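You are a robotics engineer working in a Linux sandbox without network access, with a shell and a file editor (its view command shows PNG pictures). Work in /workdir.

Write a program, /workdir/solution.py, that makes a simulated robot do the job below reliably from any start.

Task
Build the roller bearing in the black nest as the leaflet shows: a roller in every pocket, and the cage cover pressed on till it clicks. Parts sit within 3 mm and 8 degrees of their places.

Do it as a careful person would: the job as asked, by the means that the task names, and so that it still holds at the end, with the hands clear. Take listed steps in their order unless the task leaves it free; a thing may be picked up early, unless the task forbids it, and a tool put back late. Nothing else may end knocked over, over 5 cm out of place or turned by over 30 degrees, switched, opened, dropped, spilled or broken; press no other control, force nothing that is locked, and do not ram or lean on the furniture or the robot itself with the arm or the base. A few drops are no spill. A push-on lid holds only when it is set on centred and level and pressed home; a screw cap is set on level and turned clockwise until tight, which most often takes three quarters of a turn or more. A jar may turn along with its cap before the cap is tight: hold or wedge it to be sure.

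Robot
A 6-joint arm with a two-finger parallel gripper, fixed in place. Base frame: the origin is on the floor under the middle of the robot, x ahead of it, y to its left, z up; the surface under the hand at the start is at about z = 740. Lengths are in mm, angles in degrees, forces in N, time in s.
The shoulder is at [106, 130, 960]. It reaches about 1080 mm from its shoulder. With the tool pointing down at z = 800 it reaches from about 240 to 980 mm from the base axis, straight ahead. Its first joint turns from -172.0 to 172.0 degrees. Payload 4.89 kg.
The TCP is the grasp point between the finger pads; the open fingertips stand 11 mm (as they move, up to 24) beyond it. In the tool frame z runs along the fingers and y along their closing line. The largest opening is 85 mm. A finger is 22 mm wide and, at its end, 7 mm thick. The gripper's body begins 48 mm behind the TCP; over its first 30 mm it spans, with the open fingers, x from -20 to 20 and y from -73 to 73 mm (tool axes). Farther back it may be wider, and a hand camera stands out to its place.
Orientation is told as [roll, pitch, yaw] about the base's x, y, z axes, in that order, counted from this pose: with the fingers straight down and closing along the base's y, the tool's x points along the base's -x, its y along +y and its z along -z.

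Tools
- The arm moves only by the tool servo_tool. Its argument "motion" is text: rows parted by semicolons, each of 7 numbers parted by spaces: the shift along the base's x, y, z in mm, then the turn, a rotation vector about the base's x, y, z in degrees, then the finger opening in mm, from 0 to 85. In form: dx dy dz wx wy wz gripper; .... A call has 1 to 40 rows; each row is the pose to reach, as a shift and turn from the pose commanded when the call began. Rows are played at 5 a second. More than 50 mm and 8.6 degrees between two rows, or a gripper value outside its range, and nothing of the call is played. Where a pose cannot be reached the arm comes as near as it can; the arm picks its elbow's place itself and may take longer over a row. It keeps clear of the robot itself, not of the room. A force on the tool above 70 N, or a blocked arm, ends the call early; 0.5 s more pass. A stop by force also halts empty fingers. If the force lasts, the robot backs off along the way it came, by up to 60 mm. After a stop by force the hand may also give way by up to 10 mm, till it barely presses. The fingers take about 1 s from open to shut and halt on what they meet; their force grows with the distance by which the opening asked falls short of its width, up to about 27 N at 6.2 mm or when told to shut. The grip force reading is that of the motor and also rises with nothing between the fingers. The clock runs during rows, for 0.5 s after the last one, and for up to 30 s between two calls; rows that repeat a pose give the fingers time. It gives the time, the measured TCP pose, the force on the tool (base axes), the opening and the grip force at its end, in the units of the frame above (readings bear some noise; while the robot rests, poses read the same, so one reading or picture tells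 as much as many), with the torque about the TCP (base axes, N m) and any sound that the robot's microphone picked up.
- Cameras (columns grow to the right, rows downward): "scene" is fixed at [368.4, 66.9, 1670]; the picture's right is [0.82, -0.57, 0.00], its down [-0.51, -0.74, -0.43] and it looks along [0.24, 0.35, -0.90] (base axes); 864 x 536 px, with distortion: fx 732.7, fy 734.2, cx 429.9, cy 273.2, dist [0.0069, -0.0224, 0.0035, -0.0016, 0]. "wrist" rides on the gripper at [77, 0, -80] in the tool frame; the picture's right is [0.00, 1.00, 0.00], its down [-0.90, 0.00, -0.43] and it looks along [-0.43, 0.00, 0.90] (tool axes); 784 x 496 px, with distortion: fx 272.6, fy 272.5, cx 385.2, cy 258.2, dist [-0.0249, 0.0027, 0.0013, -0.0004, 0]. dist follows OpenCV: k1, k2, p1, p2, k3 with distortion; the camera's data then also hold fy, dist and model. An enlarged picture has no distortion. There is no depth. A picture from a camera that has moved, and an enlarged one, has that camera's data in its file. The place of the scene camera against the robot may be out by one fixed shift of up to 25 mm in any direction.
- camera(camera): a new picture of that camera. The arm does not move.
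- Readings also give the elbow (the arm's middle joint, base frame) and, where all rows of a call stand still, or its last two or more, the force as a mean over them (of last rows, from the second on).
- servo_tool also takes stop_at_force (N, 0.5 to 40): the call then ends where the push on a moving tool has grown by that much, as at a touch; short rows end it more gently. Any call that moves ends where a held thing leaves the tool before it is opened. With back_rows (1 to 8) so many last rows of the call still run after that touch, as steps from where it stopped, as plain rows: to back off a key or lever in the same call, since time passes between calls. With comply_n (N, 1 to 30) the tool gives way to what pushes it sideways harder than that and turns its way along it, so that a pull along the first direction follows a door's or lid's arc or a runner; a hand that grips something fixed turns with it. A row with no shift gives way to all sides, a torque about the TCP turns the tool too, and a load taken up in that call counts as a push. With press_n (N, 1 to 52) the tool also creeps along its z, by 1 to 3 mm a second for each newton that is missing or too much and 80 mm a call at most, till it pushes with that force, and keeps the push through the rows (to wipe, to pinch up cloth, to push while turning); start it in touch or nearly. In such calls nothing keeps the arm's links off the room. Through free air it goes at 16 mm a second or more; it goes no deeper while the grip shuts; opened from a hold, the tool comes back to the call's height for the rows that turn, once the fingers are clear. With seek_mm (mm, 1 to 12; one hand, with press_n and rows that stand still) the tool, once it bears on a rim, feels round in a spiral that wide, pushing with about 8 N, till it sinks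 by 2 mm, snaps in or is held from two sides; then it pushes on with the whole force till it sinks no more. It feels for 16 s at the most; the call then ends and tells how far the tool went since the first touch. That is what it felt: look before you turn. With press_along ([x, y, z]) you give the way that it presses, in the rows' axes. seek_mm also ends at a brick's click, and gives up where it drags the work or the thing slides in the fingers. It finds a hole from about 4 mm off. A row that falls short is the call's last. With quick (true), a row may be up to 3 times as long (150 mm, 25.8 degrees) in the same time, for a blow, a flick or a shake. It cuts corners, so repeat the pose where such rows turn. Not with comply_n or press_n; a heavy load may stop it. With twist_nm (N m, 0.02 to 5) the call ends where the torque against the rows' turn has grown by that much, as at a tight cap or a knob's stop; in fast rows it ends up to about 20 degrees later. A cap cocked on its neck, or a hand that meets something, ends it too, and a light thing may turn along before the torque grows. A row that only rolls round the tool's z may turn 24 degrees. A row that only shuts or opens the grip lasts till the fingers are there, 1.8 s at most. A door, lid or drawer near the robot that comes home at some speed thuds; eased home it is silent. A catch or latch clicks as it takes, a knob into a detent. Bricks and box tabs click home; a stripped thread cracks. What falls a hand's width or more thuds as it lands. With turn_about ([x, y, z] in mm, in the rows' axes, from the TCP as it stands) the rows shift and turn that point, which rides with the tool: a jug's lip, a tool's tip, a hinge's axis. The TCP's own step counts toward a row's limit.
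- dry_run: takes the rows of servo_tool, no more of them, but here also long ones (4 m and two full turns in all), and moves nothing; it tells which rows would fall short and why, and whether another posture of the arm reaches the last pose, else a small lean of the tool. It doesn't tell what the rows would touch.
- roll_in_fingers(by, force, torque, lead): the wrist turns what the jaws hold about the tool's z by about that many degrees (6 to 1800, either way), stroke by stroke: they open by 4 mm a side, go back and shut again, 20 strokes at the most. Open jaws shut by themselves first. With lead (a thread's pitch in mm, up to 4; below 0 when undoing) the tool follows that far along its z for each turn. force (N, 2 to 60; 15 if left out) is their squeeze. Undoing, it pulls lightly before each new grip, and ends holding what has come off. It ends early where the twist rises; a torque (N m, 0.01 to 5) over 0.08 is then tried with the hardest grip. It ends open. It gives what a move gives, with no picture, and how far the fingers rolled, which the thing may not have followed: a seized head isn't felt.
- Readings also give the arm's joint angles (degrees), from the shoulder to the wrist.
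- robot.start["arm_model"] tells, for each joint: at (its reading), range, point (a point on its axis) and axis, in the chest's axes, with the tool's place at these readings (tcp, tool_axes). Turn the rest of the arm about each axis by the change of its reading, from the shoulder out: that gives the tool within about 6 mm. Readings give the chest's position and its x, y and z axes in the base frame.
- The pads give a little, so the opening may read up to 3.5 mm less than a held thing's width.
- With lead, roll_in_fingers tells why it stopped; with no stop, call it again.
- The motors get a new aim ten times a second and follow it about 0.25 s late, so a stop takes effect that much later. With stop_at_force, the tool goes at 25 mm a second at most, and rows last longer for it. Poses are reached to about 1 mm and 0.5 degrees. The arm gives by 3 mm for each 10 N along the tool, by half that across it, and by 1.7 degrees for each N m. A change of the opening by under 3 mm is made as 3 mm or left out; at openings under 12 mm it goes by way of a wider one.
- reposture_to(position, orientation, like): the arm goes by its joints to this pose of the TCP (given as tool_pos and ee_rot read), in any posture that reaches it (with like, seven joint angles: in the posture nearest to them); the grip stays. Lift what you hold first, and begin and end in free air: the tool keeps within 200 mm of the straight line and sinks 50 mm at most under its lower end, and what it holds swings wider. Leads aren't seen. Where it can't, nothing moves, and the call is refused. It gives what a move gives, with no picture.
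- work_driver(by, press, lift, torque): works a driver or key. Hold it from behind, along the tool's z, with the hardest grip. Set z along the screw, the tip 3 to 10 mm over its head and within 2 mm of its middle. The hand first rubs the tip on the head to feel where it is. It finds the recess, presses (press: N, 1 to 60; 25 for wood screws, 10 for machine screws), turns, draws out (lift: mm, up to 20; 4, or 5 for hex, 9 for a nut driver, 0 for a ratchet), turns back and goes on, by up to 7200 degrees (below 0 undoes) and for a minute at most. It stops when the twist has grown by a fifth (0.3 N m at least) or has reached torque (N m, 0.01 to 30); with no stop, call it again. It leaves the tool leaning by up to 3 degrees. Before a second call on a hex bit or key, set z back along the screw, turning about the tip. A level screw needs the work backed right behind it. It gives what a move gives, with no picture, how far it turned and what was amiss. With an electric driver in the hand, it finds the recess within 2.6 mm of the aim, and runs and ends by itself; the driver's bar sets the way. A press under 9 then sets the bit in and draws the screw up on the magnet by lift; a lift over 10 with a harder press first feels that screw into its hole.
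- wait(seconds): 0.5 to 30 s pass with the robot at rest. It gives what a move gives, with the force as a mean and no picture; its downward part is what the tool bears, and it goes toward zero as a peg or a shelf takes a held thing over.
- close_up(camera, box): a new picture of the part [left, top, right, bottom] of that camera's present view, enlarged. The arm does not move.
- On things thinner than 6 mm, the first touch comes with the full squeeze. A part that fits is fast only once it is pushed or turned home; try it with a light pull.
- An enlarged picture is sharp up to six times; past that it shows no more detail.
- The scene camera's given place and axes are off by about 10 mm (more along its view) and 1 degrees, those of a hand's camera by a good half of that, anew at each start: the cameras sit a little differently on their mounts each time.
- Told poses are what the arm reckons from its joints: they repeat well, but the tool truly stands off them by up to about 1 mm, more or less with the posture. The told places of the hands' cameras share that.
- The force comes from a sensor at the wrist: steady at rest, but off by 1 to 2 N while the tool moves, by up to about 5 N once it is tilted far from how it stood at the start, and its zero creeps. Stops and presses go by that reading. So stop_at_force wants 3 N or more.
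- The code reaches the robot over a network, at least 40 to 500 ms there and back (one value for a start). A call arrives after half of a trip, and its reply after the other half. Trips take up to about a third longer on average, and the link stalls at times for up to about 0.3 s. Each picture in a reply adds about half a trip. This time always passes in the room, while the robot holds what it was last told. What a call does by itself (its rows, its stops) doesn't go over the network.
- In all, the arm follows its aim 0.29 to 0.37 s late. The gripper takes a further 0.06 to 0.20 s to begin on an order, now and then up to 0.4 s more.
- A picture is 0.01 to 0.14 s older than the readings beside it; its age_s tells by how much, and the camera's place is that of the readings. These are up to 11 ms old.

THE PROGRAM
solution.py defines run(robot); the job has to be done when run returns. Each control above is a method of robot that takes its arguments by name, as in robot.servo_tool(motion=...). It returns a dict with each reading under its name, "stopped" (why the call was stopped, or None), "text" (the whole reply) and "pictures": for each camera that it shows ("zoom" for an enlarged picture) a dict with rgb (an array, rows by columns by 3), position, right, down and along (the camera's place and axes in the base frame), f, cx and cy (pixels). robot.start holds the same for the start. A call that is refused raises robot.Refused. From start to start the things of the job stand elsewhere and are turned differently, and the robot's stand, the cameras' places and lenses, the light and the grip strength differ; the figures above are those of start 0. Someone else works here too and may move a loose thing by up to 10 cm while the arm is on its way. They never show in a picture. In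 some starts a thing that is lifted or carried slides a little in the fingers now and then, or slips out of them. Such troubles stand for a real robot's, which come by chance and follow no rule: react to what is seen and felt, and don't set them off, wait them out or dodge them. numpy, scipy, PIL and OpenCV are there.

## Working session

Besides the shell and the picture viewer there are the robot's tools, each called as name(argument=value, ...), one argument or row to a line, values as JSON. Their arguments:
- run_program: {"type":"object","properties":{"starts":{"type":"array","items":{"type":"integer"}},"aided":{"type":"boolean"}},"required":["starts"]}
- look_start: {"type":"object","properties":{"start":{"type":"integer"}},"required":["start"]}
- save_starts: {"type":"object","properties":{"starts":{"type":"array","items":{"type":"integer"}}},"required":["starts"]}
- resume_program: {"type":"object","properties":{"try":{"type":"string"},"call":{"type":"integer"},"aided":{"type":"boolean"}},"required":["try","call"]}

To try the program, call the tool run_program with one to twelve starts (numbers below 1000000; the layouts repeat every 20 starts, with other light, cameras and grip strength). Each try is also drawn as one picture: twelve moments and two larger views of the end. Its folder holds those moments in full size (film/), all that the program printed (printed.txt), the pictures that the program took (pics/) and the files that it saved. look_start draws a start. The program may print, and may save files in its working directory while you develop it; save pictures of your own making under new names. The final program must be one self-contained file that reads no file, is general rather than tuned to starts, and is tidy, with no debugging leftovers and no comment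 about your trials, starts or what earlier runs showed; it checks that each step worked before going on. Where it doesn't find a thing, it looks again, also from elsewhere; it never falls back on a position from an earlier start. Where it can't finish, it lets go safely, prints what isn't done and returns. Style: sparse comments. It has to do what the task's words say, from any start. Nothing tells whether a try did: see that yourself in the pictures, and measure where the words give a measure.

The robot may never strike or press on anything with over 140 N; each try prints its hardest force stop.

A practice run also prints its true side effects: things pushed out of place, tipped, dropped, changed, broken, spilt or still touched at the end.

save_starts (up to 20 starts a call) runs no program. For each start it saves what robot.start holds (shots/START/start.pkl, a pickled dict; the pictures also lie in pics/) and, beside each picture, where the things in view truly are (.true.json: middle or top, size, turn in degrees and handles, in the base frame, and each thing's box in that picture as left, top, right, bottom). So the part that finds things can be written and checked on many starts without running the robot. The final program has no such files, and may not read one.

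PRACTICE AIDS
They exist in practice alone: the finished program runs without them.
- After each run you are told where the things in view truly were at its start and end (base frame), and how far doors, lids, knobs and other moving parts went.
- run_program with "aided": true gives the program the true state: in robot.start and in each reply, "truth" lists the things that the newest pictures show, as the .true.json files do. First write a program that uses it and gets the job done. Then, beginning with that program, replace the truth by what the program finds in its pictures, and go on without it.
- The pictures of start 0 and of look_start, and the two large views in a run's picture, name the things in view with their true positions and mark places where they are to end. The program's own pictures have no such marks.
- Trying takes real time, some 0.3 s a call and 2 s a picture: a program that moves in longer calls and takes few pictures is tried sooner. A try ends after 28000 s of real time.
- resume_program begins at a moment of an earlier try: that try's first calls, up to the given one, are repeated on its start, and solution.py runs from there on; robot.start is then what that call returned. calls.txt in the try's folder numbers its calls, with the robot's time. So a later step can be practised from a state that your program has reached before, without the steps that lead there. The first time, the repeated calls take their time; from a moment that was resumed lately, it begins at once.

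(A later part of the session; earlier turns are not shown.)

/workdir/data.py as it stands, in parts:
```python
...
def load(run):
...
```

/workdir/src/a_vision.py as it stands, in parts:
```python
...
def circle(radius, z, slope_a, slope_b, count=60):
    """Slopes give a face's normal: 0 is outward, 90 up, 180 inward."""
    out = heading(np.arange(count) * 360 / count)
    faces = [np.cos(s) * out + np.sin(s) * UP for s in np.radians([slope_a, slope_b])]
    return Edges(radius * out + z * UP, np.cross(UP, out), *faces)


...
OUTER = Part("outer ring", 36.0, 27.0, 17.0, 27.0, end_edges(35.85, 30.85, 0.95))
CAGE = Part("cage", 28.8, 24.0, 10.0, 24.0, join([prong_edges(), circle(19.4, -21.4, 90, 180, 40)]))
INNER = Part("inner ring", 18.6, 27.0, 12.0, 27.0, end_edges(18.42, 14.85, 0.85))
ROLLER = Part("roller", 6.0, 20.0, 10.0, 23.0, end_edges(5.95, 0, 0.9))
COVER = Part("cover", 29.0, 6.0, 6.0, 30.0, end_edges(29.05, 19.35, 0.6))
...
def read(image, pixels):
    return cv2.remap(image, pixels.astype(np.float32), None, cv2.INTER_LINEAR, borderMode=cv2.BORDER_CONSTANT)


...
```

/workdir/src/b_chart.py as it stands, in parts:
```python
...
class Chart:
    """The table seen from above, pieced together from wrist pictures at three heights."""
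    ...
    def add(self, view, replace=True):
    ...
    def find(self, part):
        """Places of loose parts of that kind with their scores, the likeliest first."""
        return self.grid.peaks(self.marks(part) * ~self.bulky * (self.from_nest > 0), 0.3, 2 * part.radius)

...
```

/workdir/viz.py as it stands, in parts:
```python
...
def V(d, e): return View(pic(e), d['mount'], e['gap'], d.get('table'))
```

```bash
cd /workdir && sed -n 1,300p src/d_job.py
```

```text
# ---------------------------------------------------------------- grasps

class Grasp(namedtuple("Grasp", "place yaw lean cost")):
    @property
    def tool(self):
        return pose(self.place, tool_axes(self.yaw, self.lean))


def pinch(point, width, yaw, lean, along_pad=0.0, cost=0.0):
    """The grasp whose fingertips end at point, along_pad from their middle towards the camera."""
    return Grasp(point - tool_axes(yaw, lean) @ [along_pad, 0, tip_reach(width)], yaw, lean, cost)


def end_grasps(part, frame):
    """Grasps across a part near its top, slanted to its axis as need be. An upright cage is taken on a prong."""
    top, axis = frame[:3, 3], frame[:3, 2]
    on_prong = part is CAGE and tilt(frame) < 10
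    yaws = bearing(frame[:3, 0]) + 10 + np.arange(0, 360, 20.0) if on_prong else bearing(axis) + np.arange(0, 360, 7.5)
    for yaw in yaws:
        for lean in range(-54, 43, 3):
            across, along, down = -axis @ tool_axes(yaw, lean)
            slant, roll = np.degrees([np.arctan2(across, down), np.arcsin(np.clip(along, -1, 1))])
            if abs(roll) < 5 and abs(slant) < 43:
                along_pad = np.clip(slant / 2, -5, 5) + np.sign(slant) * 3 * (part is COVER) * ramp(abs(slant), 10, 25)
                depth = part.depth - (FINGER_HALF - abs(along_pad)) * abs(np.sin(np.radians(min(abs(slant), 25))))
                yield pinch(top - depth * axis, 2 * part.radius, yaw, lean, along_pad, 0.4 * abs(slant) + abs(roll))


def upright_lean(grip):
    """The lean of the hand at which a part with that pose in the tool's frame is upright."""
    return float(np.degrees(np.arctan2(-grip[0, 2], -grip[2, 2])))


def tip_points(gap):
    half, tip = gap / 2, tip_reach(gap)
    return np.array([(x, side * y, z) for x in np.linspace(-FINGER_HALF, FINGER_HALF, 5) for side in (-1, 1)
                     for y, z in ((half, tip), (half + 4, tip), (half + 7.5, tip), (half + 14, tip - 3))])


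def crowding(tool, gap, points, margin=9.0):
    """How badly the hand at that pose comes within margin of the points; 0 if it is clear."""
    local = apply(np.linalg.inv(tool), points)
    distance = np.full(len(points), margin)
    for box in finger_boxes(gap) + HAND_BOXES:
        low, high = np.transpose(box)
        distance = np.minimum(distance, np.linalg.norm(local - np.clip(local, low, high), axis=1))
    return float(np.sqrt(((margin - distance) ** 2).sum()))


def wide_of(width):
    return min(width + 14, 85)


# ---------------------------------------------------------------- the job

ORDER = (OUTER, CAGE, INNER, ROLLER, COVER)
LYING_LEAN, STANDING_LEAN = -52.0, 38.0


class Job:
    def __init__(self, robot):
        self.robot = robot
        self.arm = Arm(robot)
        self.floor = TABLE_Z + NEST_HEIGHT
        self.nest = self.chart = self.overview = None
        self.ahead = 0.0
        self.missing = {part: POCKETS if part is ROLLER else 1 for part in ORDER}
        self.empty_pockets = []
        self.clicked = False

    @property
    def centre(self):
        return self.nest[:3, 3].copy()

    @property
    def nest_edges(self):
        return NEST_EDGES if self.missing[OUTER] else join([PLATE_EDGES, moved(OUTER.edges, pose(UP * OUTER.seat))])

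    def run(self):
        scene = View(self.robot.start["pictures"]["scene"])
        self.calibrate(self.find_nest(nest_candidates(scene, self.floor))[:3, 3])
        self.ahead = leaflet_side(scene, self.nest)
        self.survey()
        self.inspect()
        for part in ORDER:
            self.install(part)
        self.press_cover()

    def undone(self):
        return ([f"{count} x {part.name} to be seated" for part, count in self.missing.items() if count]
                + ["the cover to be pressed till it clicks"] * (not self.clicked))

    # ------------------------------------------------------------ getting to know the table

    def find_nest(self, guesses):
        """Looks for the nest at the guesses, then all around. Returns its pose."""
        arm, facing = self.arm, self.arm.facing(self.arm.place)
        around = [arm.shoulder + 550 * heading(facing + spin) for spin in (0, 40, -40, 80, -80)]
        for guess in guesses + around:
            self.look_down(guess, 300)
            view = arm.look()
            for near in nest_candidates(view, self.floor):
                self.look_down(near, 300)
                self.look_down(near, 200)
                close = arm.look(near, 110)
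                frame, score = fit_nest(close, near, self.nest_edges)
                DEBUG('nest', frame[:3, 3], score)
                if score > 0.3:
                    arm.table = view.table
                    return pose(close.slide(frame[:3, 3], self.floor), turn(UP * bearing(frame[:3, 0])))
        raise Trouble("the black nest was not found")

    def look_down(self, place, height):
        arm, yaw = self.arm, self.arm.facing(place)
        self.rise(height)
        arm.move(arm.within_reach(at_height(place, self.floor + height), yaw), yaw, 0)

    def calibrate(self, near):
        """Finds the wrist camera's true mount and the nest's pose from five views of the nest."""
        arm = self.arm
        for _ in range(3):
            yaw = arm.facing(near)
            views, frames = [], []
            for side, spin in ((45, 0), (-45, 0), (0, 110), (0, 0), (0, -110)):
                arm.move(at_height(near + side * heading(yaw + 90), self.floor + 85), yaw + spin, rest=1)
                view = arm.look(near, 72)
                frame, score = fit_nest(view, near)
                if score > 0.4:
                    views.append(view)
                    frames.append(frame)
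                    near = frame[:3, 3]
            if len(views) >= 4:
                mount, nest, error = solve_mount(views, frames, self.floor)
                DEBUG('mount', mount, nest[:3, 3], error)
                if error < 0.2:
                    arm.mount, self.nest = mount, nest
                    return
            near = self.find_nest([near])[:3, 3]
        raise Trouble("the nest could not be measured")

    def survey(self, shift=0.0):
        """Charts the table from six places around the nest."""
        arm, ahead = self.arm, self.ahead
        chart = Chart(self.nest, not self.missing[OUTER])
        self.rise(150)
        for forward, left in ((30, 0), (30, 270), (-140, 270), (-140, 0), (-140, -240), (30, -240)):
            place = self.centre + (forward - abs(shift)) * heading(ahead) + (left + 2 * shift) * heading(ahead + 90)
            arm.move(arm.within_reach(place + UP * 180, ahead), ahead, 0, 85)
            chart.add(arm.look(), replace=False)
        self.chart = chart

    # ------------------------------------------------------------ moving about

    def rise(self, height):
        if self.arm.place[2] < self.floor + height - 1:
            self.arm.move(at_height(self.arm.place, self.floor + height), step=20 if self.arm.held else 45)

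    def travel(self, place, yaw, lean, opening=None):
        """Goes to a pose above the low things, with a bend towards the robot if tall ones are in the way."""
        arm = self.arm
        self.rise(min(place[2] - self.floor, 85))
        start, goal = np.r_[arm.place, arm.yaw, arm.lean], np.r_[place, yaw, lean]
        middle, step = (start + goal) / 2, 30 if arm.held else 45
        points = self.chart.obstacles(middle, apart(start, goal) / 2 + 300)
        points = points[points[:, 2] > self.floor + 35][::5]

        def risk(bend):
            via = middle - np.r_[bend * heading(self.ahead), 0, 0]
            states = np.r_[np.linspace(start, via, 5)[1:], np.linspace(via, goal, 5)[1:-1]]
            return sum(crowding(pose(s[:3], tool_axes(*s[3:])), 85, points) for s in states) + bend / 20, bend, via

        _, bend, via = min(risk(bend) for bend in (0, 50, 100, 150))
        if bend and arm.spare(via[:3], *via[3:]) > 15:
            DEBUG('bend', bend)
            arm.move(via[:3], *via[3:], opening, step)
        arm.move(place, yaw, lean, opening, step, rest=1)

    def hover(self, grasp, opening=85):
        self.travel(at_height(grasp.place, max(grasp.place[2] + 60, self.floor + 85)), grasp.yaw, grasp.lean, opening)

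    def choose(self, grasps, width, centre, spared, most_rise):
        """The reachable grasp with the most room, raised by at most most_rise to clear the ground; or None."""
        arm, chart = self.arm, self.chart
        facing = arm.facing(centre)
        points = chart.obstacles(centre, 300, spared)
        tips = np.vstack([tip_points(width), tip_points(wide_of(width))])
        grasps = [Grasp(g.place, facing + wrap(g.yaw - facing), g.lean, g.cost + 0.03 * abs(wrap(g.yaw - facing)))
                  for g in grasps]
        best = None
        for grasp in sorted(grasps, key=lambda g: g.cost):
            if best and best.cost <= grasp.cost:
                break
            lowest = apply(grasp.tool, tips)
            rise = max(0.0, (chart.grid.lookup(chart.ground, lowest) + 1.1 - lowest[:, 2]).max())
            spare = min(arm.spare(grasp.place + UP * up, grasp.yaw, grasp.lean) for up in (0, 80))
            if rise <= most_rise and spare > 3:
                grasp = grasp._replace(place=grasp.place + UP * rise)
                near = points[points[:, 2] > lowest[:, 2].min() - 1]
                cost = grasp.cost + 2 * rise + max(0, 15 - spare) + crowding(grasp.tool, wide_of(width), near)
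                if not best or cost < best.cost:
                    best = grasp._replace(cost=cost)
        DEBUG('choose', centre, best)
        return best

    def close_on(self, grasp, width, slack=3.0):
        """Goes down to the grasp and shuts the fingers. True if they hold something of that width."""
        arm = self.arm
        if apart(grasp.place, arm.place) > 1.5:
            arm.move(at_height(grasp.place, arm.place[2]))
        if arm.move(grasp.place, step=3, touch=6):
            DEBUG('touched', arm.place - grasp.place)
            arm.move(arm.place + UP * 1.2)
        if arm.place[2] < grasp.place[2] + 4:
            arm.move(opening=0 if slack > 3 else width - 12, rest=2)
            DEBUG('gap', arm.gap)
            if abs(arm.gap + 0.5 - width) < slack:
                arm.held = arm.gap
                return True
            arm.move(opening=wide_of(width), rest=2)
        self.rise(85)
        return False

    def release(self, clearance=8.0):
        arm = self.arm
        arm.held = None
        arm.move(opening=arm.gap + clearance, rest=2)
        self.rise(85)

    # ------------------------------------------------------------ picking

    def fetch(self, part):
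        """Finds and picks up a part. Returns its pose in the tool's frame."""
        for shift in (0, 30, -50, 70, None):
            tried = []
            for _ in range(10):
                found = [(place, score) for place, score in self.chart.find(part)
                         if sum(apart(place, other) < 10 for other in tried) < 1 + (score > 0.5)]
                if not found:
                    break
                sure = [place for place, score in found if score > 0.8]
                place = min(sure, key=lambda p: apart(p, self.centre)) if sure else found[0][0]
                tried.append(place)
                grip = self.pick(part, self.chart.top_at(part, place))
                if grip is not None:
                    return grip
            if shift is not None:
                self.survey(shift)
        raise Trouble(f"no {part.name} could be picked up")

    def pick(self, part, top, charted=True):
        """Tries to take the part near top. Returns its pose in the tool's frame, or None."""
        arm, chart, width = self.arm, self.chart, 2 * part.radius
        spared = part.radius + (10 if part is COVER else 5)
        grasp = self.choose(end_grasps(part, pose(top)), width, top, spared, np.inf)
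        if grasp is None:
            return None
        self.hover(grasp)
        chart.add(arm.look())
        if charted:
            places = [place for place, _ in chart.find(part) if apart(place, top) < 15]
            if not places:
                return None
            top = chart.top_at(part, places[0])
        frame = self.locate(part, top)
        if frame is None:
            return None
        if tilt(frame) > 60:
            frame, grasp = self.plan_lying(part, frame)
        else:
            grasp = self.choose(end_grasps(part, frame), width, frame[:3, 3], spared, part.depth - 2.5)
        if grasp is None:
            if tilt(frame) > 30:
                self.shift_aside(part, apply(frame, -UP * part.height / 2), bearing(frame[:3, 2]))
            return None
        grip = self.take(part, frame, grasp)
        if grip is not None and abs(upright_lean(grip)) > 30:
            self.stand_up(part, grip)
            return None
        return grip

    def locate(self, part, top):
        """The part's pose from an enlarged picture, however it stands or lies; or None."""
        view = self.arm.look(top - UP * part.height / 3, part.radius + 20)
        frame, score = fit_standing(view, part, top)
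        DEBUG('standing', part.name, top, frame[:3, 3] - top, score)
        if part is not ROLLER and score < 0.56:
            tilted, tilted_score = fit_tilted(view, part, top)
            DEBUG('tilted', tilted[:3, 3] - top, tilt(tilted), tilted_score)
            if tilted_score > score + 0.04:
                frame, score = tilted, tilted_score
        if score > 0.38 and tilt(frame) < 55:
            return frame
        if part is COVER:
            return None
        frame, score = fit_lying(view, part, at_height(top, self.chart.ground_at(top) + part.radius))
        DEBUG('lying', frame[:3, 3], tilt(frame), bearing(frame[:3, 2]), score)
        return frame if score > 0.22 else None
```

```bash
cd /workdir && sed -n 300,600p src/d_job.py; cat src/dev_log.py src/dev_run.py; cat brief.sh brief2.sh ed.py show.py; ls runs | tail -30
```

```text
    def take(self, part, frame, grasp):
        """Looks once more from just above the part, grips it and lifts it. Returns its pose in the tool's frame."""
        arm, width = self.arm, 2 * part.radius
        if abs(grasp.yaw - arm.yaw) + abs(grasp.lean - arm.lean) > 20:
            self.hover(grasp)
        height = part.depth + 14 + part.radius * abs(np.sin(np.radians(tilt(frame))))
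        arm.move(grasp.place + UP * height, grasp.yaw, grasp.lean, wide_of(width), step=25, rest=1)
        view = arm.look(frame[:3, 3], part.radius + 14)
        if tilt(frame) > 60:
            fresh, score = fit_on_side(view, part, frame, 6, 6, 4000)
        else:
            shifts = sight_shifts(view, frame[:3, 3], 4, 8) if tilt(frame) > 2 else level_shifts(4)
            fresh, score = fit(view, part.edges, frame, shifts, spins(part, 3), 3000)
        DEBUG('again', fresh[:3, 3] - frame[:3, 3], score)
        if score < (0.22 if tilt(frame) > 60 else 0.36):
            self.rise(85)
            return None
        grasp = grasp._replace(place=grasp.place + fresh[:3, 3] - frame[:3, 3])
        if not self.close_on(grasp, width):
            return None
        grip = np.linalg.inv(pose(at_height(grasp.place, arm.place[2]), grasp.tool[:3, :3])) @ fresh
        self.chart.erase(apply(frame, -UP * part.height / 2), np.hypot(part.radius, part.height / 2) + 5)
        lowest = min(apply(frame, [-UP * part.height, 0 * UP])[:, 2]) - part.radius * np.sin(np.radians(tilt(frame)))
        arm.move(arm.place + UP * max(self.floor + CARRY_HEIGHT - lowest, 25), step=15)
        return grip

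    # ------------------------------------------------------------ parts that have fallen over

    def plan_lying(self, part, frame):
        """The end by which a lying part is best taken, and the grasp; None for that if there is no room."""
        middle, spared = apply(frame, -UP * part.height / 2), part.radius + 0.8 * part.height
        options = [(frame, None, 28.0)]
        for end in (frame,) if part is CAGE else (frame, flipped(part, frame)):
            grasp = self.choose(end_grasps(part, end), 2 * part.radius, middle, spared, 1.5)
            if grasp:
                options.append((end, grasp, grasp.cost))
        return min(options, key=lambda option: option[2])[:2]

    def stand_up(self, part, grip):
        """Stands a part that is held at a steep slant on a free spot, to be taken again from above."""
        lean = upright_lean(grip)
        spot, yaw = self.free_spot(part, [lean])
        place = spot + UP * 0.3 - tool_axes(yaw, lean) @ apply(grip, -UP * part.height)
        self.set_down(Grasp(place, yaw, lean, 0), spot)

    def shift_aside(self, part, middle, direction):
        """Takes a cylinder from above, however it lies, and lays it on a free spot."""
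        options = []
        for width, across, cost in ((2 * part.radius, 0, 0), (part.height, 90, 6)):
            grasps = (pinch(middle - UP * 4.5, width, direction + across + spin, lean, along_pad, cost + abs(along_pad) / 2 + abs(lean) / 2)
                      for spin in (0, 180) for lean in range(-24, 25, 6) for along_pad in (0, -7, 7))
            grasp = self.choose(grasps, width, middle, part.radius + part.height / 2, 4.0)
            if grasp:
                options.append((grasp.cost, width, across, grasp))
        if not options:
            return
        _, width, across, grasp = min(options)
        self.hover(grasp, wide_of(width))
        self.arm.move(grasp.place + UP * (part.radius + 22), step=25)
        if self.close_on(grasp, width, slack=9):
            self.chart.erase(middle, np.hypot(part.radius, part.height / 2) + 5)
            self.lay_aside(part, across)

    def free_spot(self, part, leans):
        """A place on the table and a yaw with room for the hand at each of the leans."""
        arm, width = self.arm, 2 * part.radius
        options = []
        for spot in self.chart.free_spots(arm.place):
            points = self.chart.obstacles(spot, 300)[::3]
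            for spin in range(-120, 121, 30):
                yaw = arm.facing(spot) + spin
                grasps = [pinch(spot + UP * 8, width, yaw, lean) for lean in leans]
                if all(arm.spare(g.place + UP * up, yaw, g.lean) > 25 for g in grasps for up in (0, 80)):
                    cost = sum(crowding(g.tool, wide_of(width), points, 20) for g in grasps)
                    options.append((cost + 0.03 * abs(spin) + 0.02 * apart(spot, arm.place), tuple(spot), yaw))
        if not options:
            raise Trouble("there is no free spot on the table")
        cost, spot, yaw = min(options)
        DEBUG('spot', spot, yaw, cost)
        return np.array(spot), yaw

    def lay_aside(self, part, across=0.0):
        """Puts down what the fingers hold, by touch."""
        arm = self.arm
        self.rise(75)
        spot, yaw = self.free_spot(part, [LYING_LEAN, STANDING_LEAN])
        yaw = min((yaw + across, yaw - across), key=lambda y: abs(y - arm.facing(spot)))
        place = pinch(spot, arm.gap, yaw, arm.lean).place
        place[2] -= apply(pose(place, tool_axes(yaw, arm.lean)), tip_points(arm.gap))[:, 2].min() - spot[2] - 1.2
        self.set_down(Grasp(place, yaw, arm.lean, 0), spot)

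    def set_down(self, grasp, spot):
        arm = self.arm
        self.travel(at_height(grasp.place, self.floor + 75), grasp.yaw, grasp.lean)
        if not arm.move(grasp.place + UP * 26, step=5, touch=8):
            arm.move(grasp.place, step=2, touch=4)
        DEBUG('set down', arm.place - grasp.place)
        self.release(10)
        self.travel(arm.within_reach(at_height(spot, self.floor + 100), grasp.yaw), grasp.yaw, 0, 85)
        self.chart.add(arm.look())

    # ------------------------------------------------------------ placing

    def install(self, part):
        """Seats all parts of one kind, making up for slips."""
        setbacks = 0
        while self.missing[part]:
            missing, before = self.missing[part], self.overview
            self.attempt(part, lambda: self.insert(part, self.fetch(part)))
            for retry in range(6):
                stray = self.missing[part] >= missing and find_stray(before, self.overview, self.nest)
                DEBUG('state', part.name, self.missing[part], stray)
                if not stray:
                    break
                self.attempt(part, lambda: self.recover(part, *stray, retry))
            setbacks += self.missing[part] >= missing
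            if setbacks > 8:
                raise Trouble(f"the {part.name} would not go in")

    def attempt(self, part, action):
        try:
            action()
        except Setback as setback:
            DEBUG('SETBACK', setback, self.arm.place)
            self.let_go(part)
        self.inspect(part)

    def let_go(self, part=ROLLER):
        if self.arm.held:
            try:
                self.lay_aside(part)
            except Setback:
                pass
        self.rise(85)

    def recover(self, part, place, direction, retry):
        """Deals with a part that has landed on or against the nest instead of in its seat."""
        for _ in range(2):
            place = self.overview.slide(place, self.chart.ground_at(place) + min(part.height / 2, part.radius))
        if part is ROLLER and retry % 2:
            self.shift_aside(part, place, direction + 30 * (retry // 2))
        else:
            grip = self.pick(part, at_height(place, self.chart.ground_at(place, part.radius - 5) + part.height), False)
            if grip is not None:
                self.insert(part, grip)

    def seat(self, part):
        """Where the held part's top belongs, from the nest's middle; for a roller, in the nearest empty pocket."""
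        if part is not ROLLER:
            return UP * part.seat
        if not self.empty_pockets:
            raise Setback("no empty pocket is seen")
        return min(self.empty_pockets, key=lambda pocket: apart(self.centre + pocket, self.arm.place))

    def insert(self, part, grip):
        arm = self.arm
        seat = self.seat(part)
        for force, offset in ((7, (0, 0)), (10, (0, 0)), (10, (1.5, 0)), (10, (-1.5, 0)), (10, (0, 1.2)), (10, (0, -1.2))):
            self.carry(part, grip, seat)
            if not self.nest_in_place(arm.look()):
                self.inspect()
                seat = self.seat(part)
                self.carry(part, grip, seat)
            grip = self.in_hand(part, grip)
            if grip is None:
                break
            place, yaw, lean, _ = self.upright(part, grip, self.centre + seat + turn(UP * arm.yaw)[:, :2] @ offset + UP * 0.5)
            lowest = apply(pose(place, tool_axes(yaw, lean)), tip_points(arm.gap))[:, 2].min()
            place[2] += max(0, self.floor + (RIM_HEIGHT + 2 if part is OUTER else OUTER.seat + 1.2) - lowest)
            if apart(place, arm.place) > 0.5 or abs(lean - arm.lean) > 0.5:
                arm.move(at_height(place, arm.place[2]), lean=lean)
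            stopped = arm.move(place, step=2, touch=force)
            DEBUG('insert', part.name, place, stopped, arm.place[2] - place[2])
            if arm.place[2] < place[2] + 2.5:
                self.release()
                return
        self.lay_aside(part)

    def upright(self, part, grip, top):
        """The tool's pose that holds the part upright with its top there, the cage turned as in the leaflet."""
        yaw, lean = self.arm.facing(self.centre), upright_lean(grip)
        if part is CAGE:
            yaw += wrap(self.ahead + 90 - bearing(tool_axes(yaw, lean) @ grip[:3, 0]), 360 / POCKETS)
        return Grasp(top - UP * part.height - tool_axes(yaw, lean) @ apply(grip, -UP * part.height), yaw, lean, 0)

    def carry(self, part, grip, seat):
        top = self.centre + at_height(seat, CARRY_HEIGHT + part.height)
        self.travel(*self.upright(part, grip, top)[:3])

    def in_hand(self, part, grip):
        """The held part's pose in the tool's frame after any slide, or None if it is held badly."""
        view = self.arm.look(apply(self.arm.aim @ grip, -UP * part.height / 3), part.radius + 12)
        x, y, z = view.tool[:3, :3].T
        pivot = pose(-UP * part.depth / 2)
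        edges = moved(join([part.edges, circle(part.radius, 0.9 - part.height, 0, -45, 120)]), np.linalg.inv(pivot))
        guess, spin = view.tool @ grip @ pivot, spins(part, 3)
        firm, firm_score = fit(view, edges, guess, [2 * x, 0.8 * y, 0.4 * z], [y] + spin)
        slid, slid_score = fit(view, edges, guess, [(1 if part is ROLLER else 3) * x, y, 9 * z], [20 * y, 3 * x] + spin, 8000)
        DEBUG('in hand', part.name, view.tool[:3, :3].T @ (firm - guess)[:3, 3], firm_score, view.tool[:3, :3].T @ (slid - guess)[:3, 3], view.tool[:3, :3].T @ Rotation.from_matrix(slid[:3, :3] @ guess[:3, :3].T).as_rotvec(degrees=True), slid_score)
        if max(firm_score, slid_score) < 0.33:
            return None
        return np.linalg.inv(view.tool) @ (slid if slid_score > firm_score + 0.04 else firm) @ np.linalg.inv(pivot)

    def press(self, part, force, spin=0.0):
        """Presses on the part's top with both fingertips. Returns what was heard."""
        arm, gap = self.arm, 2 * part.radius - (17 if part is COVER else 9)
        place = self.centre + UP * (part.seat + tip_reach(gap))
        self.travel(place + UP * 30, arm.facing(self.centre) + spin, 0, gap)
        arm.heard = ""
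        if not arm.move(place + UP * 4, step=3, touch=6):
            arm.move(place - UP * force * 0.8, step=1, touch=force)
        DEBUG('press', arm.reading['tool_pos'], arm.heard)
        self.rise(85)
        return arm.heard

    def press_cover(self):
        for force, spin in ((28, 0), (38, 90), (40, 45)):
            heard = self.press(COVER, force, spin)
            self.inspect(COVER)
            if self.missing[COVER]:
                self.install(COVER)
            elif "snap" in heard or "click" in heard:
                self.clicked = True
                return

    # ------------------------------------------------------------ checking

    def nest_in_place(self, view):
        """Whether the nest is about where it was; its pose in this view is taken over."""
        frame, score = fit(view, self.nest_edges, self.nest, level_shifts(4), [UP * 3])
        DEBUG('nest check', frame[:3, 3] - self.centre, bearing(frame[:3, 0]) - bearing(self.nest[:3, 0]), score)
        if score < 0.35:
            return False
        shift = apart(frame[:3, 3], self.centre)
        self.nest = self.chart.nest = frame
        return shift < 2.5

    def inspect(self, part=None):
        """Looks straight down into the nest and notes whether the part is seated and which pockets are empty."""
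        arm = self.arm
        for doubt in range(3):
            yaw = arm.facing(self.centre)
            place = arm.within_reach(self.centre + CAMERA_AT[0] * heading(yaw) + UP * 85, yaw)
            self.travel(place, yaw, 0, None if arm.held else 85)
            self.overview = arm.look()
            if self.nest_in_place(self.overview):
                break
            if doubt == 1:
                self.nest = self.chart.nest = self.find_nest([self.centre])
        view = arm.look(self.centre + UP * OUTER.seat, 46)
        if part not in (None, ROLLER):
            top = self.centre + UP * part.seat
            frame, score = fit(view, part.edges, pose(top), sight_shifts(view, top, 2.5, 5), spins(part, 20), 3000)
            DEBUG('seated', part.name, frame[:3, 3] - top, score)
            self.missing[part] = int(score < 0.48 or abs(frame[2, 3] - top[2]) > (2.6 if part is COVER else 1.8))
        self.chart.ring_in = not self.missing[OUTER]
        if not arm.held:
            self.chart.add(self.overview)
        if not self.missing[INNER] and part is not COVER and self.missing[COVER]:
            self.read_pockets(view)

    def read_pockets(self, view):
        """Counts the seated rollers. An empty pocket shows its brass floor; a doubtful one gets more looks."""
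        arm = self.arm
        cage, _ = fit(view, prong_edges(), pose(self.centre + UP * CAGE.seat), level_shifts(2), [UP * 20], 3000)
        gaps = apply(cage, PITCH_RADIUS * heading((np.arange(POCKETS) + 0.5) * 360 / POCKETS)) - self.centre
        pockets = [UP * ROLLER.seat + PITCH_RADIUS * heading(bearing(gap)) for gap in gaps]
        looks = [[pocket_look(view, self.centre + pocket) for pocket in pockets]]
        for side in (30, -60, None):
            roller, brass = np.max(looks, 0).T
            if side is None or np.all((roller > 0.4) | (brass > 0.3)):
                break
            arm.move(arm.place + side * heading(arm.yaw + 90), rest=1)
            view = arm.look(self.centre + UP * OUTER.seat, 46)
            looks.append([pocket_look(view, self.centre + pocket) for pocket in pockets])
        DEBUG('pockets', len(looks), cage[:3, 3] - self.centre, bearing(cage[:3, 0]), ' '.join('%.2f/%.1f' % x for x in zip(roller, brass)))
        seated = roller > np.where(brass > 0.2, 0.42, 0.32)
        self.empty_pockets = [pocket for pocket, empty in zip(pockets, ~seated & (brass > 0.15)) if empty]
        self.missing[ROLLER] = int(np.sum(~seated))


import pickle as _pickle
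_LOG = []
class _Spy:
    def __init__(s, robot): s._r = robot; s.start = robot.start; s.Refused = robot.Refused; s.n = 0; s.last = robot.start; s.truth = robot.start.get('truth')
    def __getattr__(s, name):
        f = getattr(s._r, name)
        def call(**kw):
            r = f(**kw); s.n += 1
            if r.get('truth'): s.truth = r['truth']
            if 'tool_pos' in r: s.last = r
            if r.get('stopped') or r.get('heard'): _LINES.append('   [%d] %s %s %s heard=%s' % (s.n, str(r.get('stopped'))[:60], r.get('tool_pos'), r.get('contact_force'), r.get('heard')))
            for cam, p in r.get('pictures', {}).items():
                _LOG.append(dict(n=s.n, cam=cam, pic={k: v for k, v in p.items() if k != 'rgb'}, gap=s.last['finger_gap'], tool_pos=s.last['tool_pos'], ee_rot=s.last['ee_rot'], truth=r.get('truth'), tag=_TAG[0]))
            return r
        return call
_TAG = ['']
def _dump(**extra): _pickle.dump(dict(log=_LOG, **extra), open('log.pkl', 'wb'))

_LINES = []
def DEBUG(*a):
    def f(x):
        if isinstance(x, np.ndarray): return '[' + ' '.join('%.1f' % v for v in x.ravel()) + ']'
        if isinstance(x, (float, np.floating)): return '%.2f' % x
        if isinstance(x, (tuple, list)): return '(' + ' '.join(f(v) for v in x) + ')'
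        return str(x)
    _LINES.append('%d/p%d t=%.0f ' % (_SPY[0].n, len(_LOG), _SPY[0].last.get('time_s', 0)) + ' '.join(f(x) for x in a))
_SPY = [None]
def _drops(job, table):
    rng = np.random.default_rng(int(abs(job.robot.start['pictures']['wrist']['rgb'].astype(int).sum())))
    carry = job.carry; left = dict(table); last = [None]
    def dropping(part, grip, seat):
        arm = job.arm; spec = left.get(part.name)
        if spec and spec[0] > 0 and apart(arm.place, job.centre + seat) > 60 and rng.random() < spec[1]:
            left[part.name] = (spec[0] - 1, *spec[1:])
            g = job.upright(part, grip, job.centre + at_height(seat, CARRY_HEIGHT + part.height))
            d = min(rng.uniform(*spec[2]), apart(arm.place, g.place) - 5); u = (g.place - arm.place) / np.linalg.norm(g.place - arm.place)
            v = min(25.0, 4 + d / 2)
            arm.move(g.place - (d + 3.5 * v) * u, g.yaw, g.lean + (spec[3] if len(spec) > 3 else 0)); w = arm.gap; arm.held = None
            rows = '; '.join('%.2f %.2f 0 0 0 0 %.1f' % (*(u[:2] * v * k), arm.opening if k < 3 else min(85, w + 16)) for k in range(1, 6))
            r = job.robot.servo_tool(motion=rows); arm.reading = r; arm.aim[:3, 3] = r['tool_pos']; arm.opening = min(85, w + 16)
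            DEBUG('INDUCED DROP', part.name, d)
            raise Setback('induced')
        carry(part, grip, seat)
    job.carry = dropping
    install = job.install
    def stopping(part):
        if part.name == table.get('stop'): raise Trouble('STOP')
        install(part)
    job.install = stopping
def run(robot):
    import traceback
    robot = _SPY[0] = _Spy(robot); job = Job(robot)
    _drops(job, _DROPS)
    try:
        job.run(); print('finished', robot.n, job.undone())
    except Exception as e:
        print('FAILED', repr(e), robot.n); _LINES.append(traceback.format_exc() if not isinstance(e, Trouble) else repr(e))
    open('debug.txt', 'w').write('\n'.join(_LINES) + '\n')
    _dump(mount=job.arm.mount, nest=job.nest, table=job.arm.table)
for r in "$@"; do echo == $r; python3 - $r <<'P'
import sys,re
for l in open(sys.argv[1]+'/debug.txt'):
    l=l.rstrip(); w=l.split()
    try: last=float(w[-1].rstrip(')'))
    except: last=None
    if 'nest check' in l and last>0.4: continue
    if ' again ' in l and last>0.45: continue
    if re.search(r' gap ',l) and min(abs(last-x) for x in (12,72,57.3,36.5))<0.9: continue
    if re.search(r'state .* False',l): continue
    if ' pockets ' in l:
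        v=[tuple(map(float,x.split('/'))) for x in w[-9:]]
        if all((m>0.5 and b<0.25) or (m<0.28 and b>0.35) for m,b in v): continue
    if re.search(r'insert .*False',l): continue
    if ' choose ' in l and last is not None and last<9: continue
    if ' standing ' in l and re.search(r' 0.0\] 0\.[5-8]',l): continue
    if ' tilted ' in l and last>0.5 and float(w[-2])<2: continue
    if ' in hand ' in l:
        m=re.findall(r'\] (0\.\d\d)',l)
        if float(m[1])<float(m[0])+0.05 and float(m[0])>0.42: continue
    if ' seated ' in l and last>0.55 and abs(float(w[-2].rstrip(']')))<1.5: continue
    if 'heard=snap' in l or ' mount ' in l and last<0.13 or ' nest [' in l and last>0.5: continue
    if 'SETBACK induced' in l: continue
    print(re.sub(r' t=\d+','',l).replace('stopped in row','row').replace(': the force on the tool changed by as much','')[:140])
P
done
for r in "$@"; do echo "== $r"; grep -v -E "nest check.* 0\.[4-7].$|pockets" $r/debug.txt | sed -E 's/ t=[0-9]+//; s/stopped in row/row/; s/: the force on the tool changed by as much//' | cut -c1-130 | awk '!/choose/ || $NF+0>9 || /None/' | grep -v -E "again.* 0\.[5-8].$|insert.*False|state.*False|induced|mount|nest \[|gap (72|71|57|36|12|11)|standing.* 0.0\] 0\.[6-8]|seated.* 0\.[1-3].$|in hand .*\] 0\.[5-7]. \[" ; done
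A,B,C,D='src/a_vision.py','src/b_chart.py','src/c_arm.py','src/d_job.py'
def sub(path, old, new):
    s=open(path).read(); assert s.count(old)==1, (path, old, s.count(old)); open(path,'w').write(s.replace(old,new))
def method(path, name, new):
    """replace a whole def by name"""
    import re
    s=open(path).read()
    m=re.search(r'^( *)def %s\(.*?(?=^\1def |^\1# -----|^\1@|^class |^# -----|\Z)'%name, s, re.S|re.M); assert m, name
    tail=re.search(r'\n*\Z', m.group(0)).group(0)
    open(path,'w').write(s[:m.start()]+new.strip('\n')+tail+s[m.end():])
import sys
from data import *
from mont import mont
run,cols,w=sys.argv[1:4]
d=load('runs/'+run)
mont([d['log'][int(n)-1]['file'] for n in sys.argv[4:]],'v/a.png',int(cols),int(w))
007_start25
008_start42
008_start46
008_start48
008_start52
008_start55
008_start57
008_start61
008_start79
009_start25
009_start3
009_start42
009_start46
009_start55
009_start7
010_start1
010_start3
010_start46
010_start61
011_start0
011_start12
011_start15
012_start2
012_start5
012_start8
012_start9
013_start13
013_start2
013_start5
013_start8
```

View /workdir/start0/pics/000_scene.png

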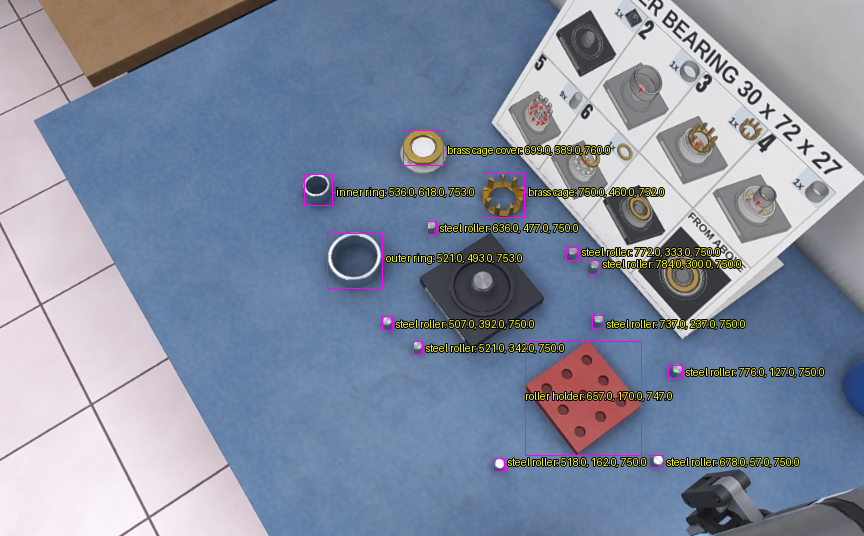

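```bash
cd /workdir && cat data.py viz.py mont.py; ls runs/013_start2 runs/013_start2/film; for r in runs/013_start*; do wc -l $r/debug.txt; done; sh brief2.sh runs/013_start2 | head -45
```

```text
import pickle, glob, os, re, numpy as np, cv2
def load(run):
    d = pickle.load(open(run + '/log.pkl', 'rb'))
    files = sorted(f for f in glob.glob(run + '/pics/*.png') if not os.path.basename(f).startswith('000_'))
    files = [f for f in files if re.search(r'\d+_(wrist|zoom|scene)\.png$', f)]
    assert len(files) == len(d['log']), (len(files), len(d['log']))
    for e, f in zip(d['log'], files):
        assert e['cam'] in f
        e['file'] = f
    return d
def pic(e):
    return dict(e['pic'], rgb=cv2.imread(e['file'])[..., ::-1].copy())
RUNS = sorted(glob.glob('runs/007_*') + glob.glob('runs/008_*'))
RUNS = [r for r in RUNS if os.path.isdir(r)]
def draw(view, edges, frame, im=None, col=(0,0,255)):
    im = view.rgb[...,::-1].astype(np.uint8).copy() if im is None else im
    e = visible(view, edges, frame)
    for p in view.project(apply(frame, e.point)): cv2.circle(im, (int(p[0]*8),int(p[1]*8)), 12, col, -1, cv2.LINE_AA, 3)
    return im
def V(d, e): return View(pic(e), d['mount'], e['gap'], d.get('table'))
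import sys,cv2,numpy as np
def mont(files,out='v/a.png',cols=2,w=864):
    ims=[]
    for f in files:
        im=cv2.imread(f) if isinstance(f,str) else f
        h=int(w*0.625)
        s=min(w/im.shape[1],h/im.shape[0])
        im=cv2.resize(im,None,fx=s,fy=s,interpolation=cv2.INTER_AREA)
        c=np.zeros((h,w,3),np.uint8); c[:im.shape[0],:im.shape[1]]=im[:h,:w]
        if isinstance(f,str): cv2.putText(c,'/'.join(f.split('/')[-2:]),(4,14),0,.45,(0,255,255),1)
        ims.append(c)
    while len(ims)%cols: ims.append(np.zeros_like(ims[0]))
    cv2.imwrite(out,np.vstack([np.hstack(ims[i:i+cols]) for i in range(0,len(ims),cols)]))
if __name__=='__main__':
    mont(sys.argv[4:],sys.argv[1],int(sys.argv[2]),int(sys.argv[3]))
runs/013_start2:
calls.txt
debug.txt
film
film.png
log.pkl
pics
printed.txt
solution.py

runs/013_start2/film:
00_0s.png
01_28s.png
02_56s.png
03_89s.png
04_112s.png
05_144s.png
06_187s.png
07_235s.png
08_317s.png
09_442s.png
10_559s.png
11_666s.png
152 runs/013_start13/debug.txt
207 runs/013_start2/debug.txt
82 runs/013_start5/debug.txt
221 runs/013_start8/debug.txt
== runs/013_start2
41/p18 SETBACK the arm did not get through (out of reach) [697.7 488.2 824.5]
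42/p18 spot (437.26 348.14 740.00) -62.42 25.33
   [45] row 6 a [439.6, 341.5, 779.4] [0.1, -0.5, -2.1] heard=None
45/p18 set down [-0.8 -0.6 19.3]
52/p21 state outer ring 1 None
69/p28 seated outer ring [-0.1 0.2 -0.4] 0.71
74/p31 again [-1.6 1.0 0.0] 0.01
86/p35 SETBACK the arm did not get through (out of reach) [599.7 631.4 832.1]
87/p35 spot (543.76 592.64 740.00) -79.30 4.96
   [90] row 7 a [545.5, 586.7, 781.4] [0.2, 0.5, 0.1] heard=None
90/p35 set down [0.5 0.5 17.9]
97/p38 state cage 1 None
115/p45 seated cage [0.2 0.3 0.4] 0.82
125/p48 INDUCED DROP inner ring 73.34
129/p50 state inner ring 1 None
129/p50 choose [249.8 177.1 767.0] ([247.9 181.6 780.5] -67.50 24 24.68)
133/p52 choose [831.8 175.6 767.0] ([830.5 166.3 779.1] 82.50 36 67.10)
136/p54 standing inner ring [831.8 175.6 767.0] [4.6 -0.8 0.0] 0.06
136/p54 tilted [13.3 -12.3 -1.4] 66.37 0.34
136/p54 lying [861.2 201.1 747.5] 79.86 -0.14 0.35
136/p54 choose [847.9 201.1 745.1] None
136/p54 choose [847.9 201.1 745.1] None
136/p54 choose [847.9 201.1 745.1] ([845.0 201.1 766.6] -0.14 24 114.65)
136/p54 choose [847.9 201.1 745.1] ([847.9 197.9 767.1] 89.86 24 138.19)
   [139] row 4 a [843.8, 201.2, 805.2] [0.7, -0.4, -0.1] heard=None
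139/p54 touched [-1.2 0.1 38.6]
141/p54 choose [1029.8 156.1 767.0] ([1025.7 146.4 778.5] 67.50 39 74.58)
141/p54 bend 150
   [143] row 9: the force on the tool passed its limit at  [959.8, 160.2, 862.9] [-3.3, -0.9, 2.1] heard=None
143/p54 SETBACK the arm did not get through (row 9: the force on the tool passed its limit at 73 N (the readings are from after th
143/p54 bend 150
147/p56 state inner ring 1 ([752.4 356.2 785.0] 83.26)
147/p56 choose [777.8 354.1 767.0] ([772.6 351.1 780.3] 30.00 27 71.55)
150/p58 standing inner ring [777.8 354.1 767.0] [-3.6 6.7 0.0] 0.09
150/p58 tilted [8.9 -8.3 1.1] 68.42 0.42
150/p58 lying [795.7 373.2 761.5] 76.28 96.43 0.36
150/p58 choose [797.2 360.2 758.3] ([794.6 383.1 772.9] 96.43 -42 133.53)
150/p58 choose [797.2 360.2 758.3] None
150/p58 choose [797.2 360.2 758.3] ([797.7 355.4 776.2] -83.57 -12 143.36)
150/p58 choose [797.2 360.2 758.3] ([794.0 359.8 778.2] 6.43 24 108.98)
   [153] row 4 a [792.6, 359.6, 813.1] [0.4, 0.1, 0.3] heard=None
153/p58 touched [-1.4 -0.2 34.9]
158/p60 state inner ring 1 None
158/p60 choose [770.3 292.6 767.0] ([770.3 292.6 778.0] -75.00 0 63.36)
```

```bash
cd /workdir && cat > replay.py <<'E'
import sys
exec(open('src/a_vision.py').read()); exec(open('src/b_chart.py').read())
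from data import *
exec(open('viz.py').read())
def chart_at(run, upto, d=None):
    d = d or load(run); log = d['log']
    wr = [i for i, e in enumerate(log) if e['cam'] == 'wrist']
    first = next(i for i in wr if abs(log[i]['tool_pos'][2] - 940) < 6)
    ch = Chart(d['nest'], False)
    for k, i in enumerate([i for i in wr if first <= i < upto]):
        e = log[i]
        if k < 6 or e['gap'] > 80: ch.add(V(d, e), replace=k >= 6)
    return d, ch
def render(ch, parts=(), truth=None, scale=0.8):
    L = ch.middle
    im = np.dstack([L.steel * 200 + 50 * L.thing, L.steel * 200 + L.brass * 150 + 50 * L.thing, L.steel * 200 + L.brass * 200 + L.red * 200 + 50 * L.thing]).clip(0, 255)
    im[ch.unseen] = (60, 0, 0)
    im[ch.bulky] = im[ch.bulky] * 0.6 + (0, 60, 0)
    im[ch.tall & ~ch.bulky] = im[ch.tall & ~ch.bulky] * 0.6 + (0, 100, 100)
    im = np.ascontiguousarray(im[::-1, ::-1].astype(np.uint8)); n = im.shape[0]
    def px(p):
        c = (np.asarray(p[:2]) - ch.grid.corner) / ch.grid.step
        return int(n - 1 - c[1]), int(n - 1 - c[0])
    for part, col in zip(parts, ((0, 0, 255), (0, 255, 255), (255, 0, 255), (0, 255, 0), (255, 255, 0))):
        for p, s in ch.find(part):
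            cv2.circle(im, px(p), int(part.radius / 1.5) + 4, col, 1); cv2.putText(im, '%.2f' % s, (px(p)[0] + 12, px(p)[1] - 8), 0, 0.45, col, 1)
    return im
if __name__ == '__main__':
    from mont import mont
    ims = []
    for a in sys.argv[1:]:
        r, p = a.split(':'); d, ch = chart_at('runs/' + r, int(p)); ims.append(render(ch, (OUTER, CAGE, INNER, ROLLER, COVER)))
    while len(ims) % 2: ims.append(ims[0] * 0)
    cv2.imwrite('v/a.png', np.vstack([np.hstack(ims[i:i + 2]) for i in range(0, len(ims), 2)]))
E
time python3 replay.py 013_start2:50 013_start8:30 013_start13:30 013_start5:30
```

```text
real	0m22.493s
user	0m22.952s
sys	0m0.530s
```

View /workdir/v/a.png

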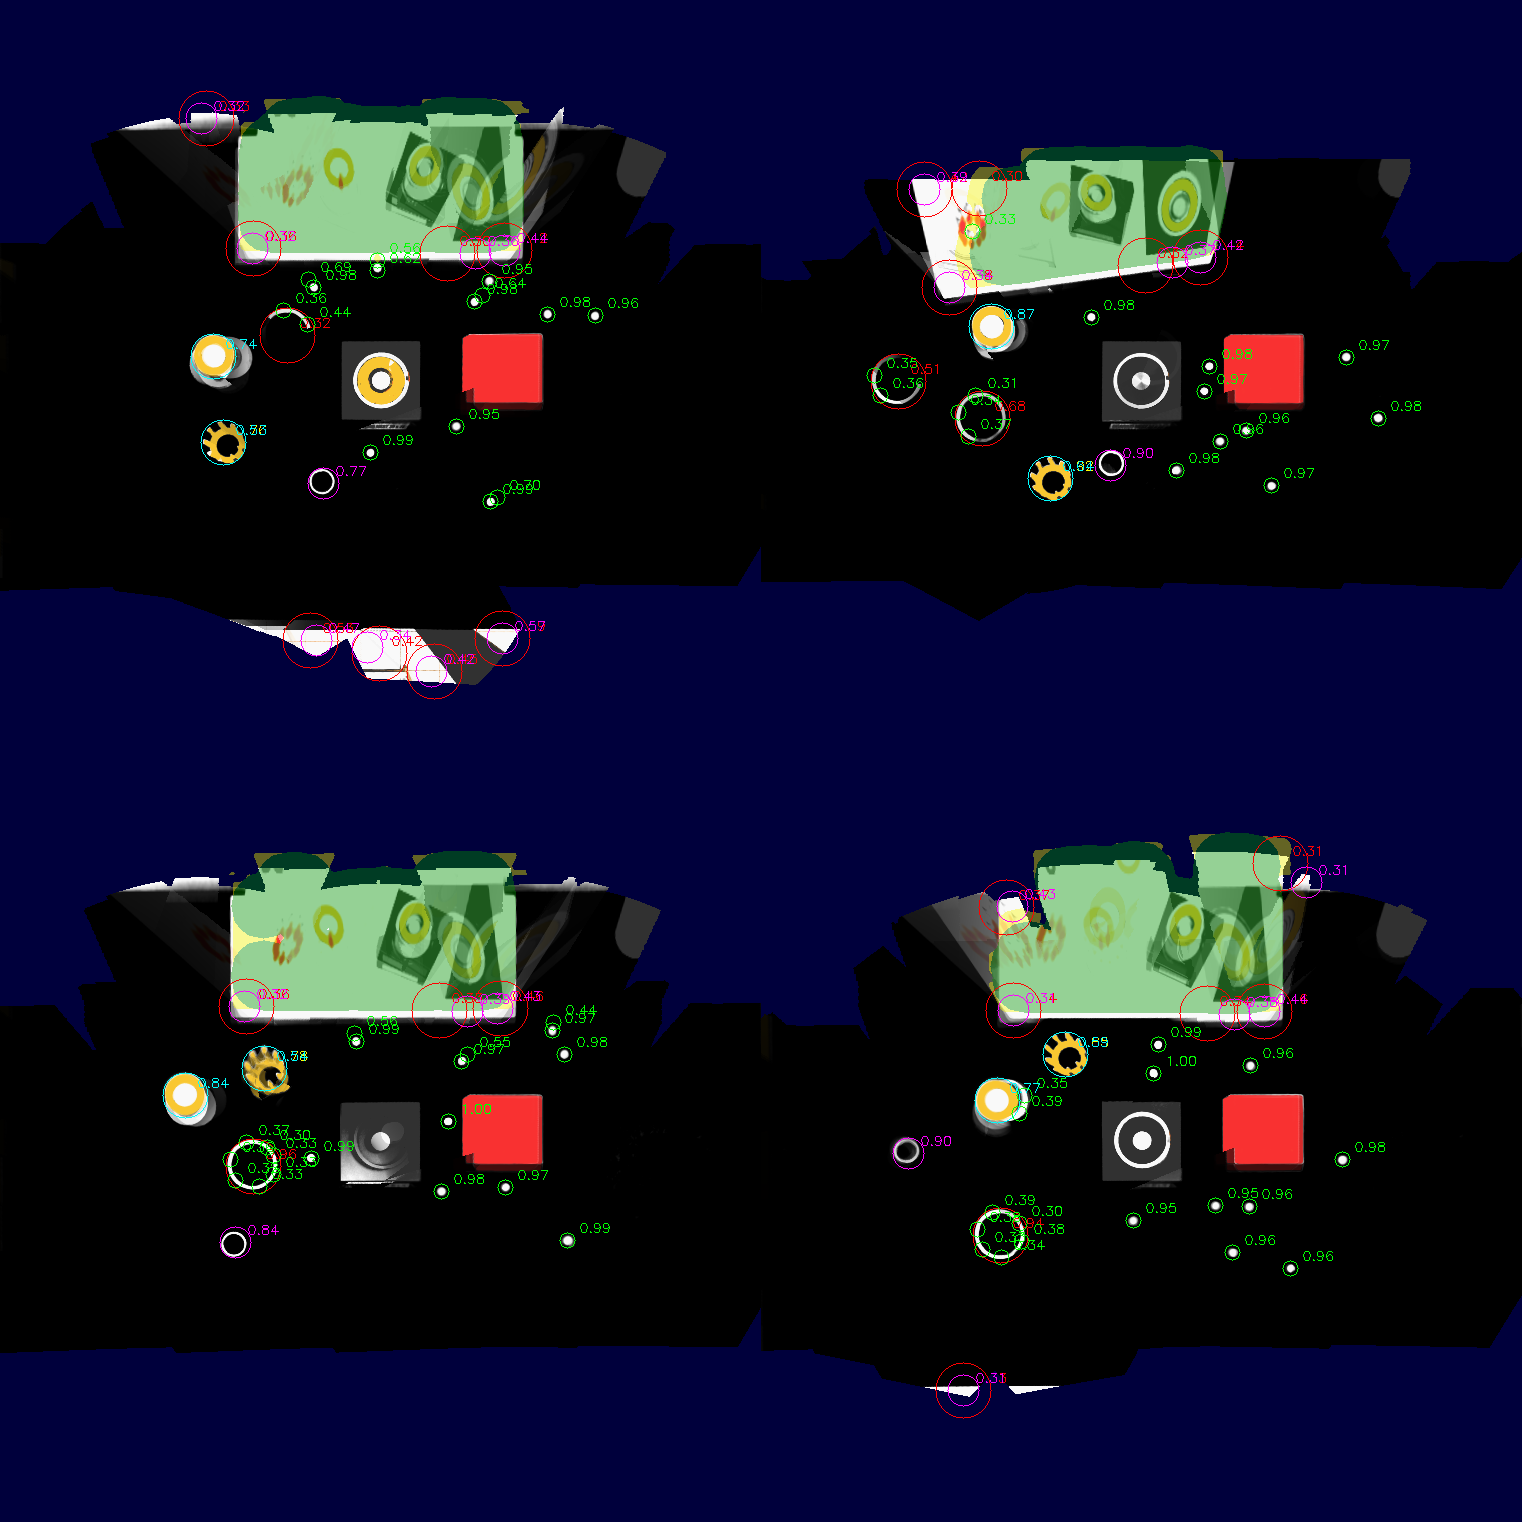

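```bash
cd /workdir && python3 - <<'E'
import json,glob,numpy as np
for s in range(0,20):
    fs=glob.glob(f'shots/{s}/pics/*scene.true.json')
    t=json.load(open(fs[0]))
    t=t if isinstance(t,list) else t.get('things',t)
    if s==0: print([ (x['name']) for x in t]); print([x for x in t if 'leaf' in x['name'] or 'oil' in x['name']])
    nest=[x for x in t if 'nest' in x['name']]
    oth=[x for x in t if not any(k in x['name'] for k in ('roller','ring','cage','nest'))]
    print(s,[(x['name'],x.get('middle') or x.get('top'),x.get('size'),x.get('turn')) for x in oth+nest])
E
grep -il leaflet runs/013_start8/* 2>/dev/null; python3 - <<'E'
import pickle
d=pickle.load(open('/workdir/runs/013_start8/log.pkl','rb'))
print(set(x['name'] for e in d['log'] if e['truth'] for x in e['truth']))
print([x for e in d['log'][:14] if e['truth'] for x in e['truth'] if 'leaf' in x['name']][:2])
E
```

```text
['outer ring', 'inner ring', 'brass cage', 'steel roller', 'steel roller', 'steel roller', 'steel roller', 'steel roller', 'steel roller', 'steel roller', 'steel roller', 'steel roller', 'brass cage cover', 'roller holder']
[]
0 []
1 []
2 [('bearing nest', None, [120.0, 120.0, 43.0], None)]
3 []
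4 [('bearing nest', None, [120.0, 120.0, 43.0], None)]
5 []
6 []
7 [('oil can', None, [186.0, 78.0, 186.0], None), ('bearing nest', None, [120.0, 120.0, 43.0], None)]
8 [('bearing nest', None, [120.0, 120.0, 43.0], None)]
9 [('bearing nest', None, [120.0, 120.0, 43.0], None)]
10 [('oil can', None, [186.0, 78.0, 186.0], None)]
11 [('bearing nest', None, [120.0, 120.0, 43.0], None)]
12 [('bearing nest', None, [120.0, 120.0, 43.0], None)]
13 []
14 []
15 []
16 [('bearing nest', None, [120.0, 120.0, 43.0], None)]
17 []
18 []
19 [('bearing nest', None, [120.0, 120.0, 43.0], None)]
runs/013_start8/log.pkl
runs/013_start8/solution.py
{'brass cage', 'bearing nest', 'roller holder', 'outer ring', 'ring pedestal', 'leaflet', 'steel roller', 'inner ring', 'brass cage cover', 'oil can'}
[{'name': 'leaflet', 'centre': [945.0, 471.0, 873.0], 'size': [420.0, 193.0, 265.0], 'yaw': -82.0, 'tilt': 0, 'foot_top_z': [740.0, 1005.0]}, {'name': 'leaflet', 'centre': [945.0, 471.0, 873.0], 'size': [420.0, 193.0, 265.0], 'yaw': -82.0, 'tilt': 0, 'foot_top_z': [740.0, 1005.0]}]
```

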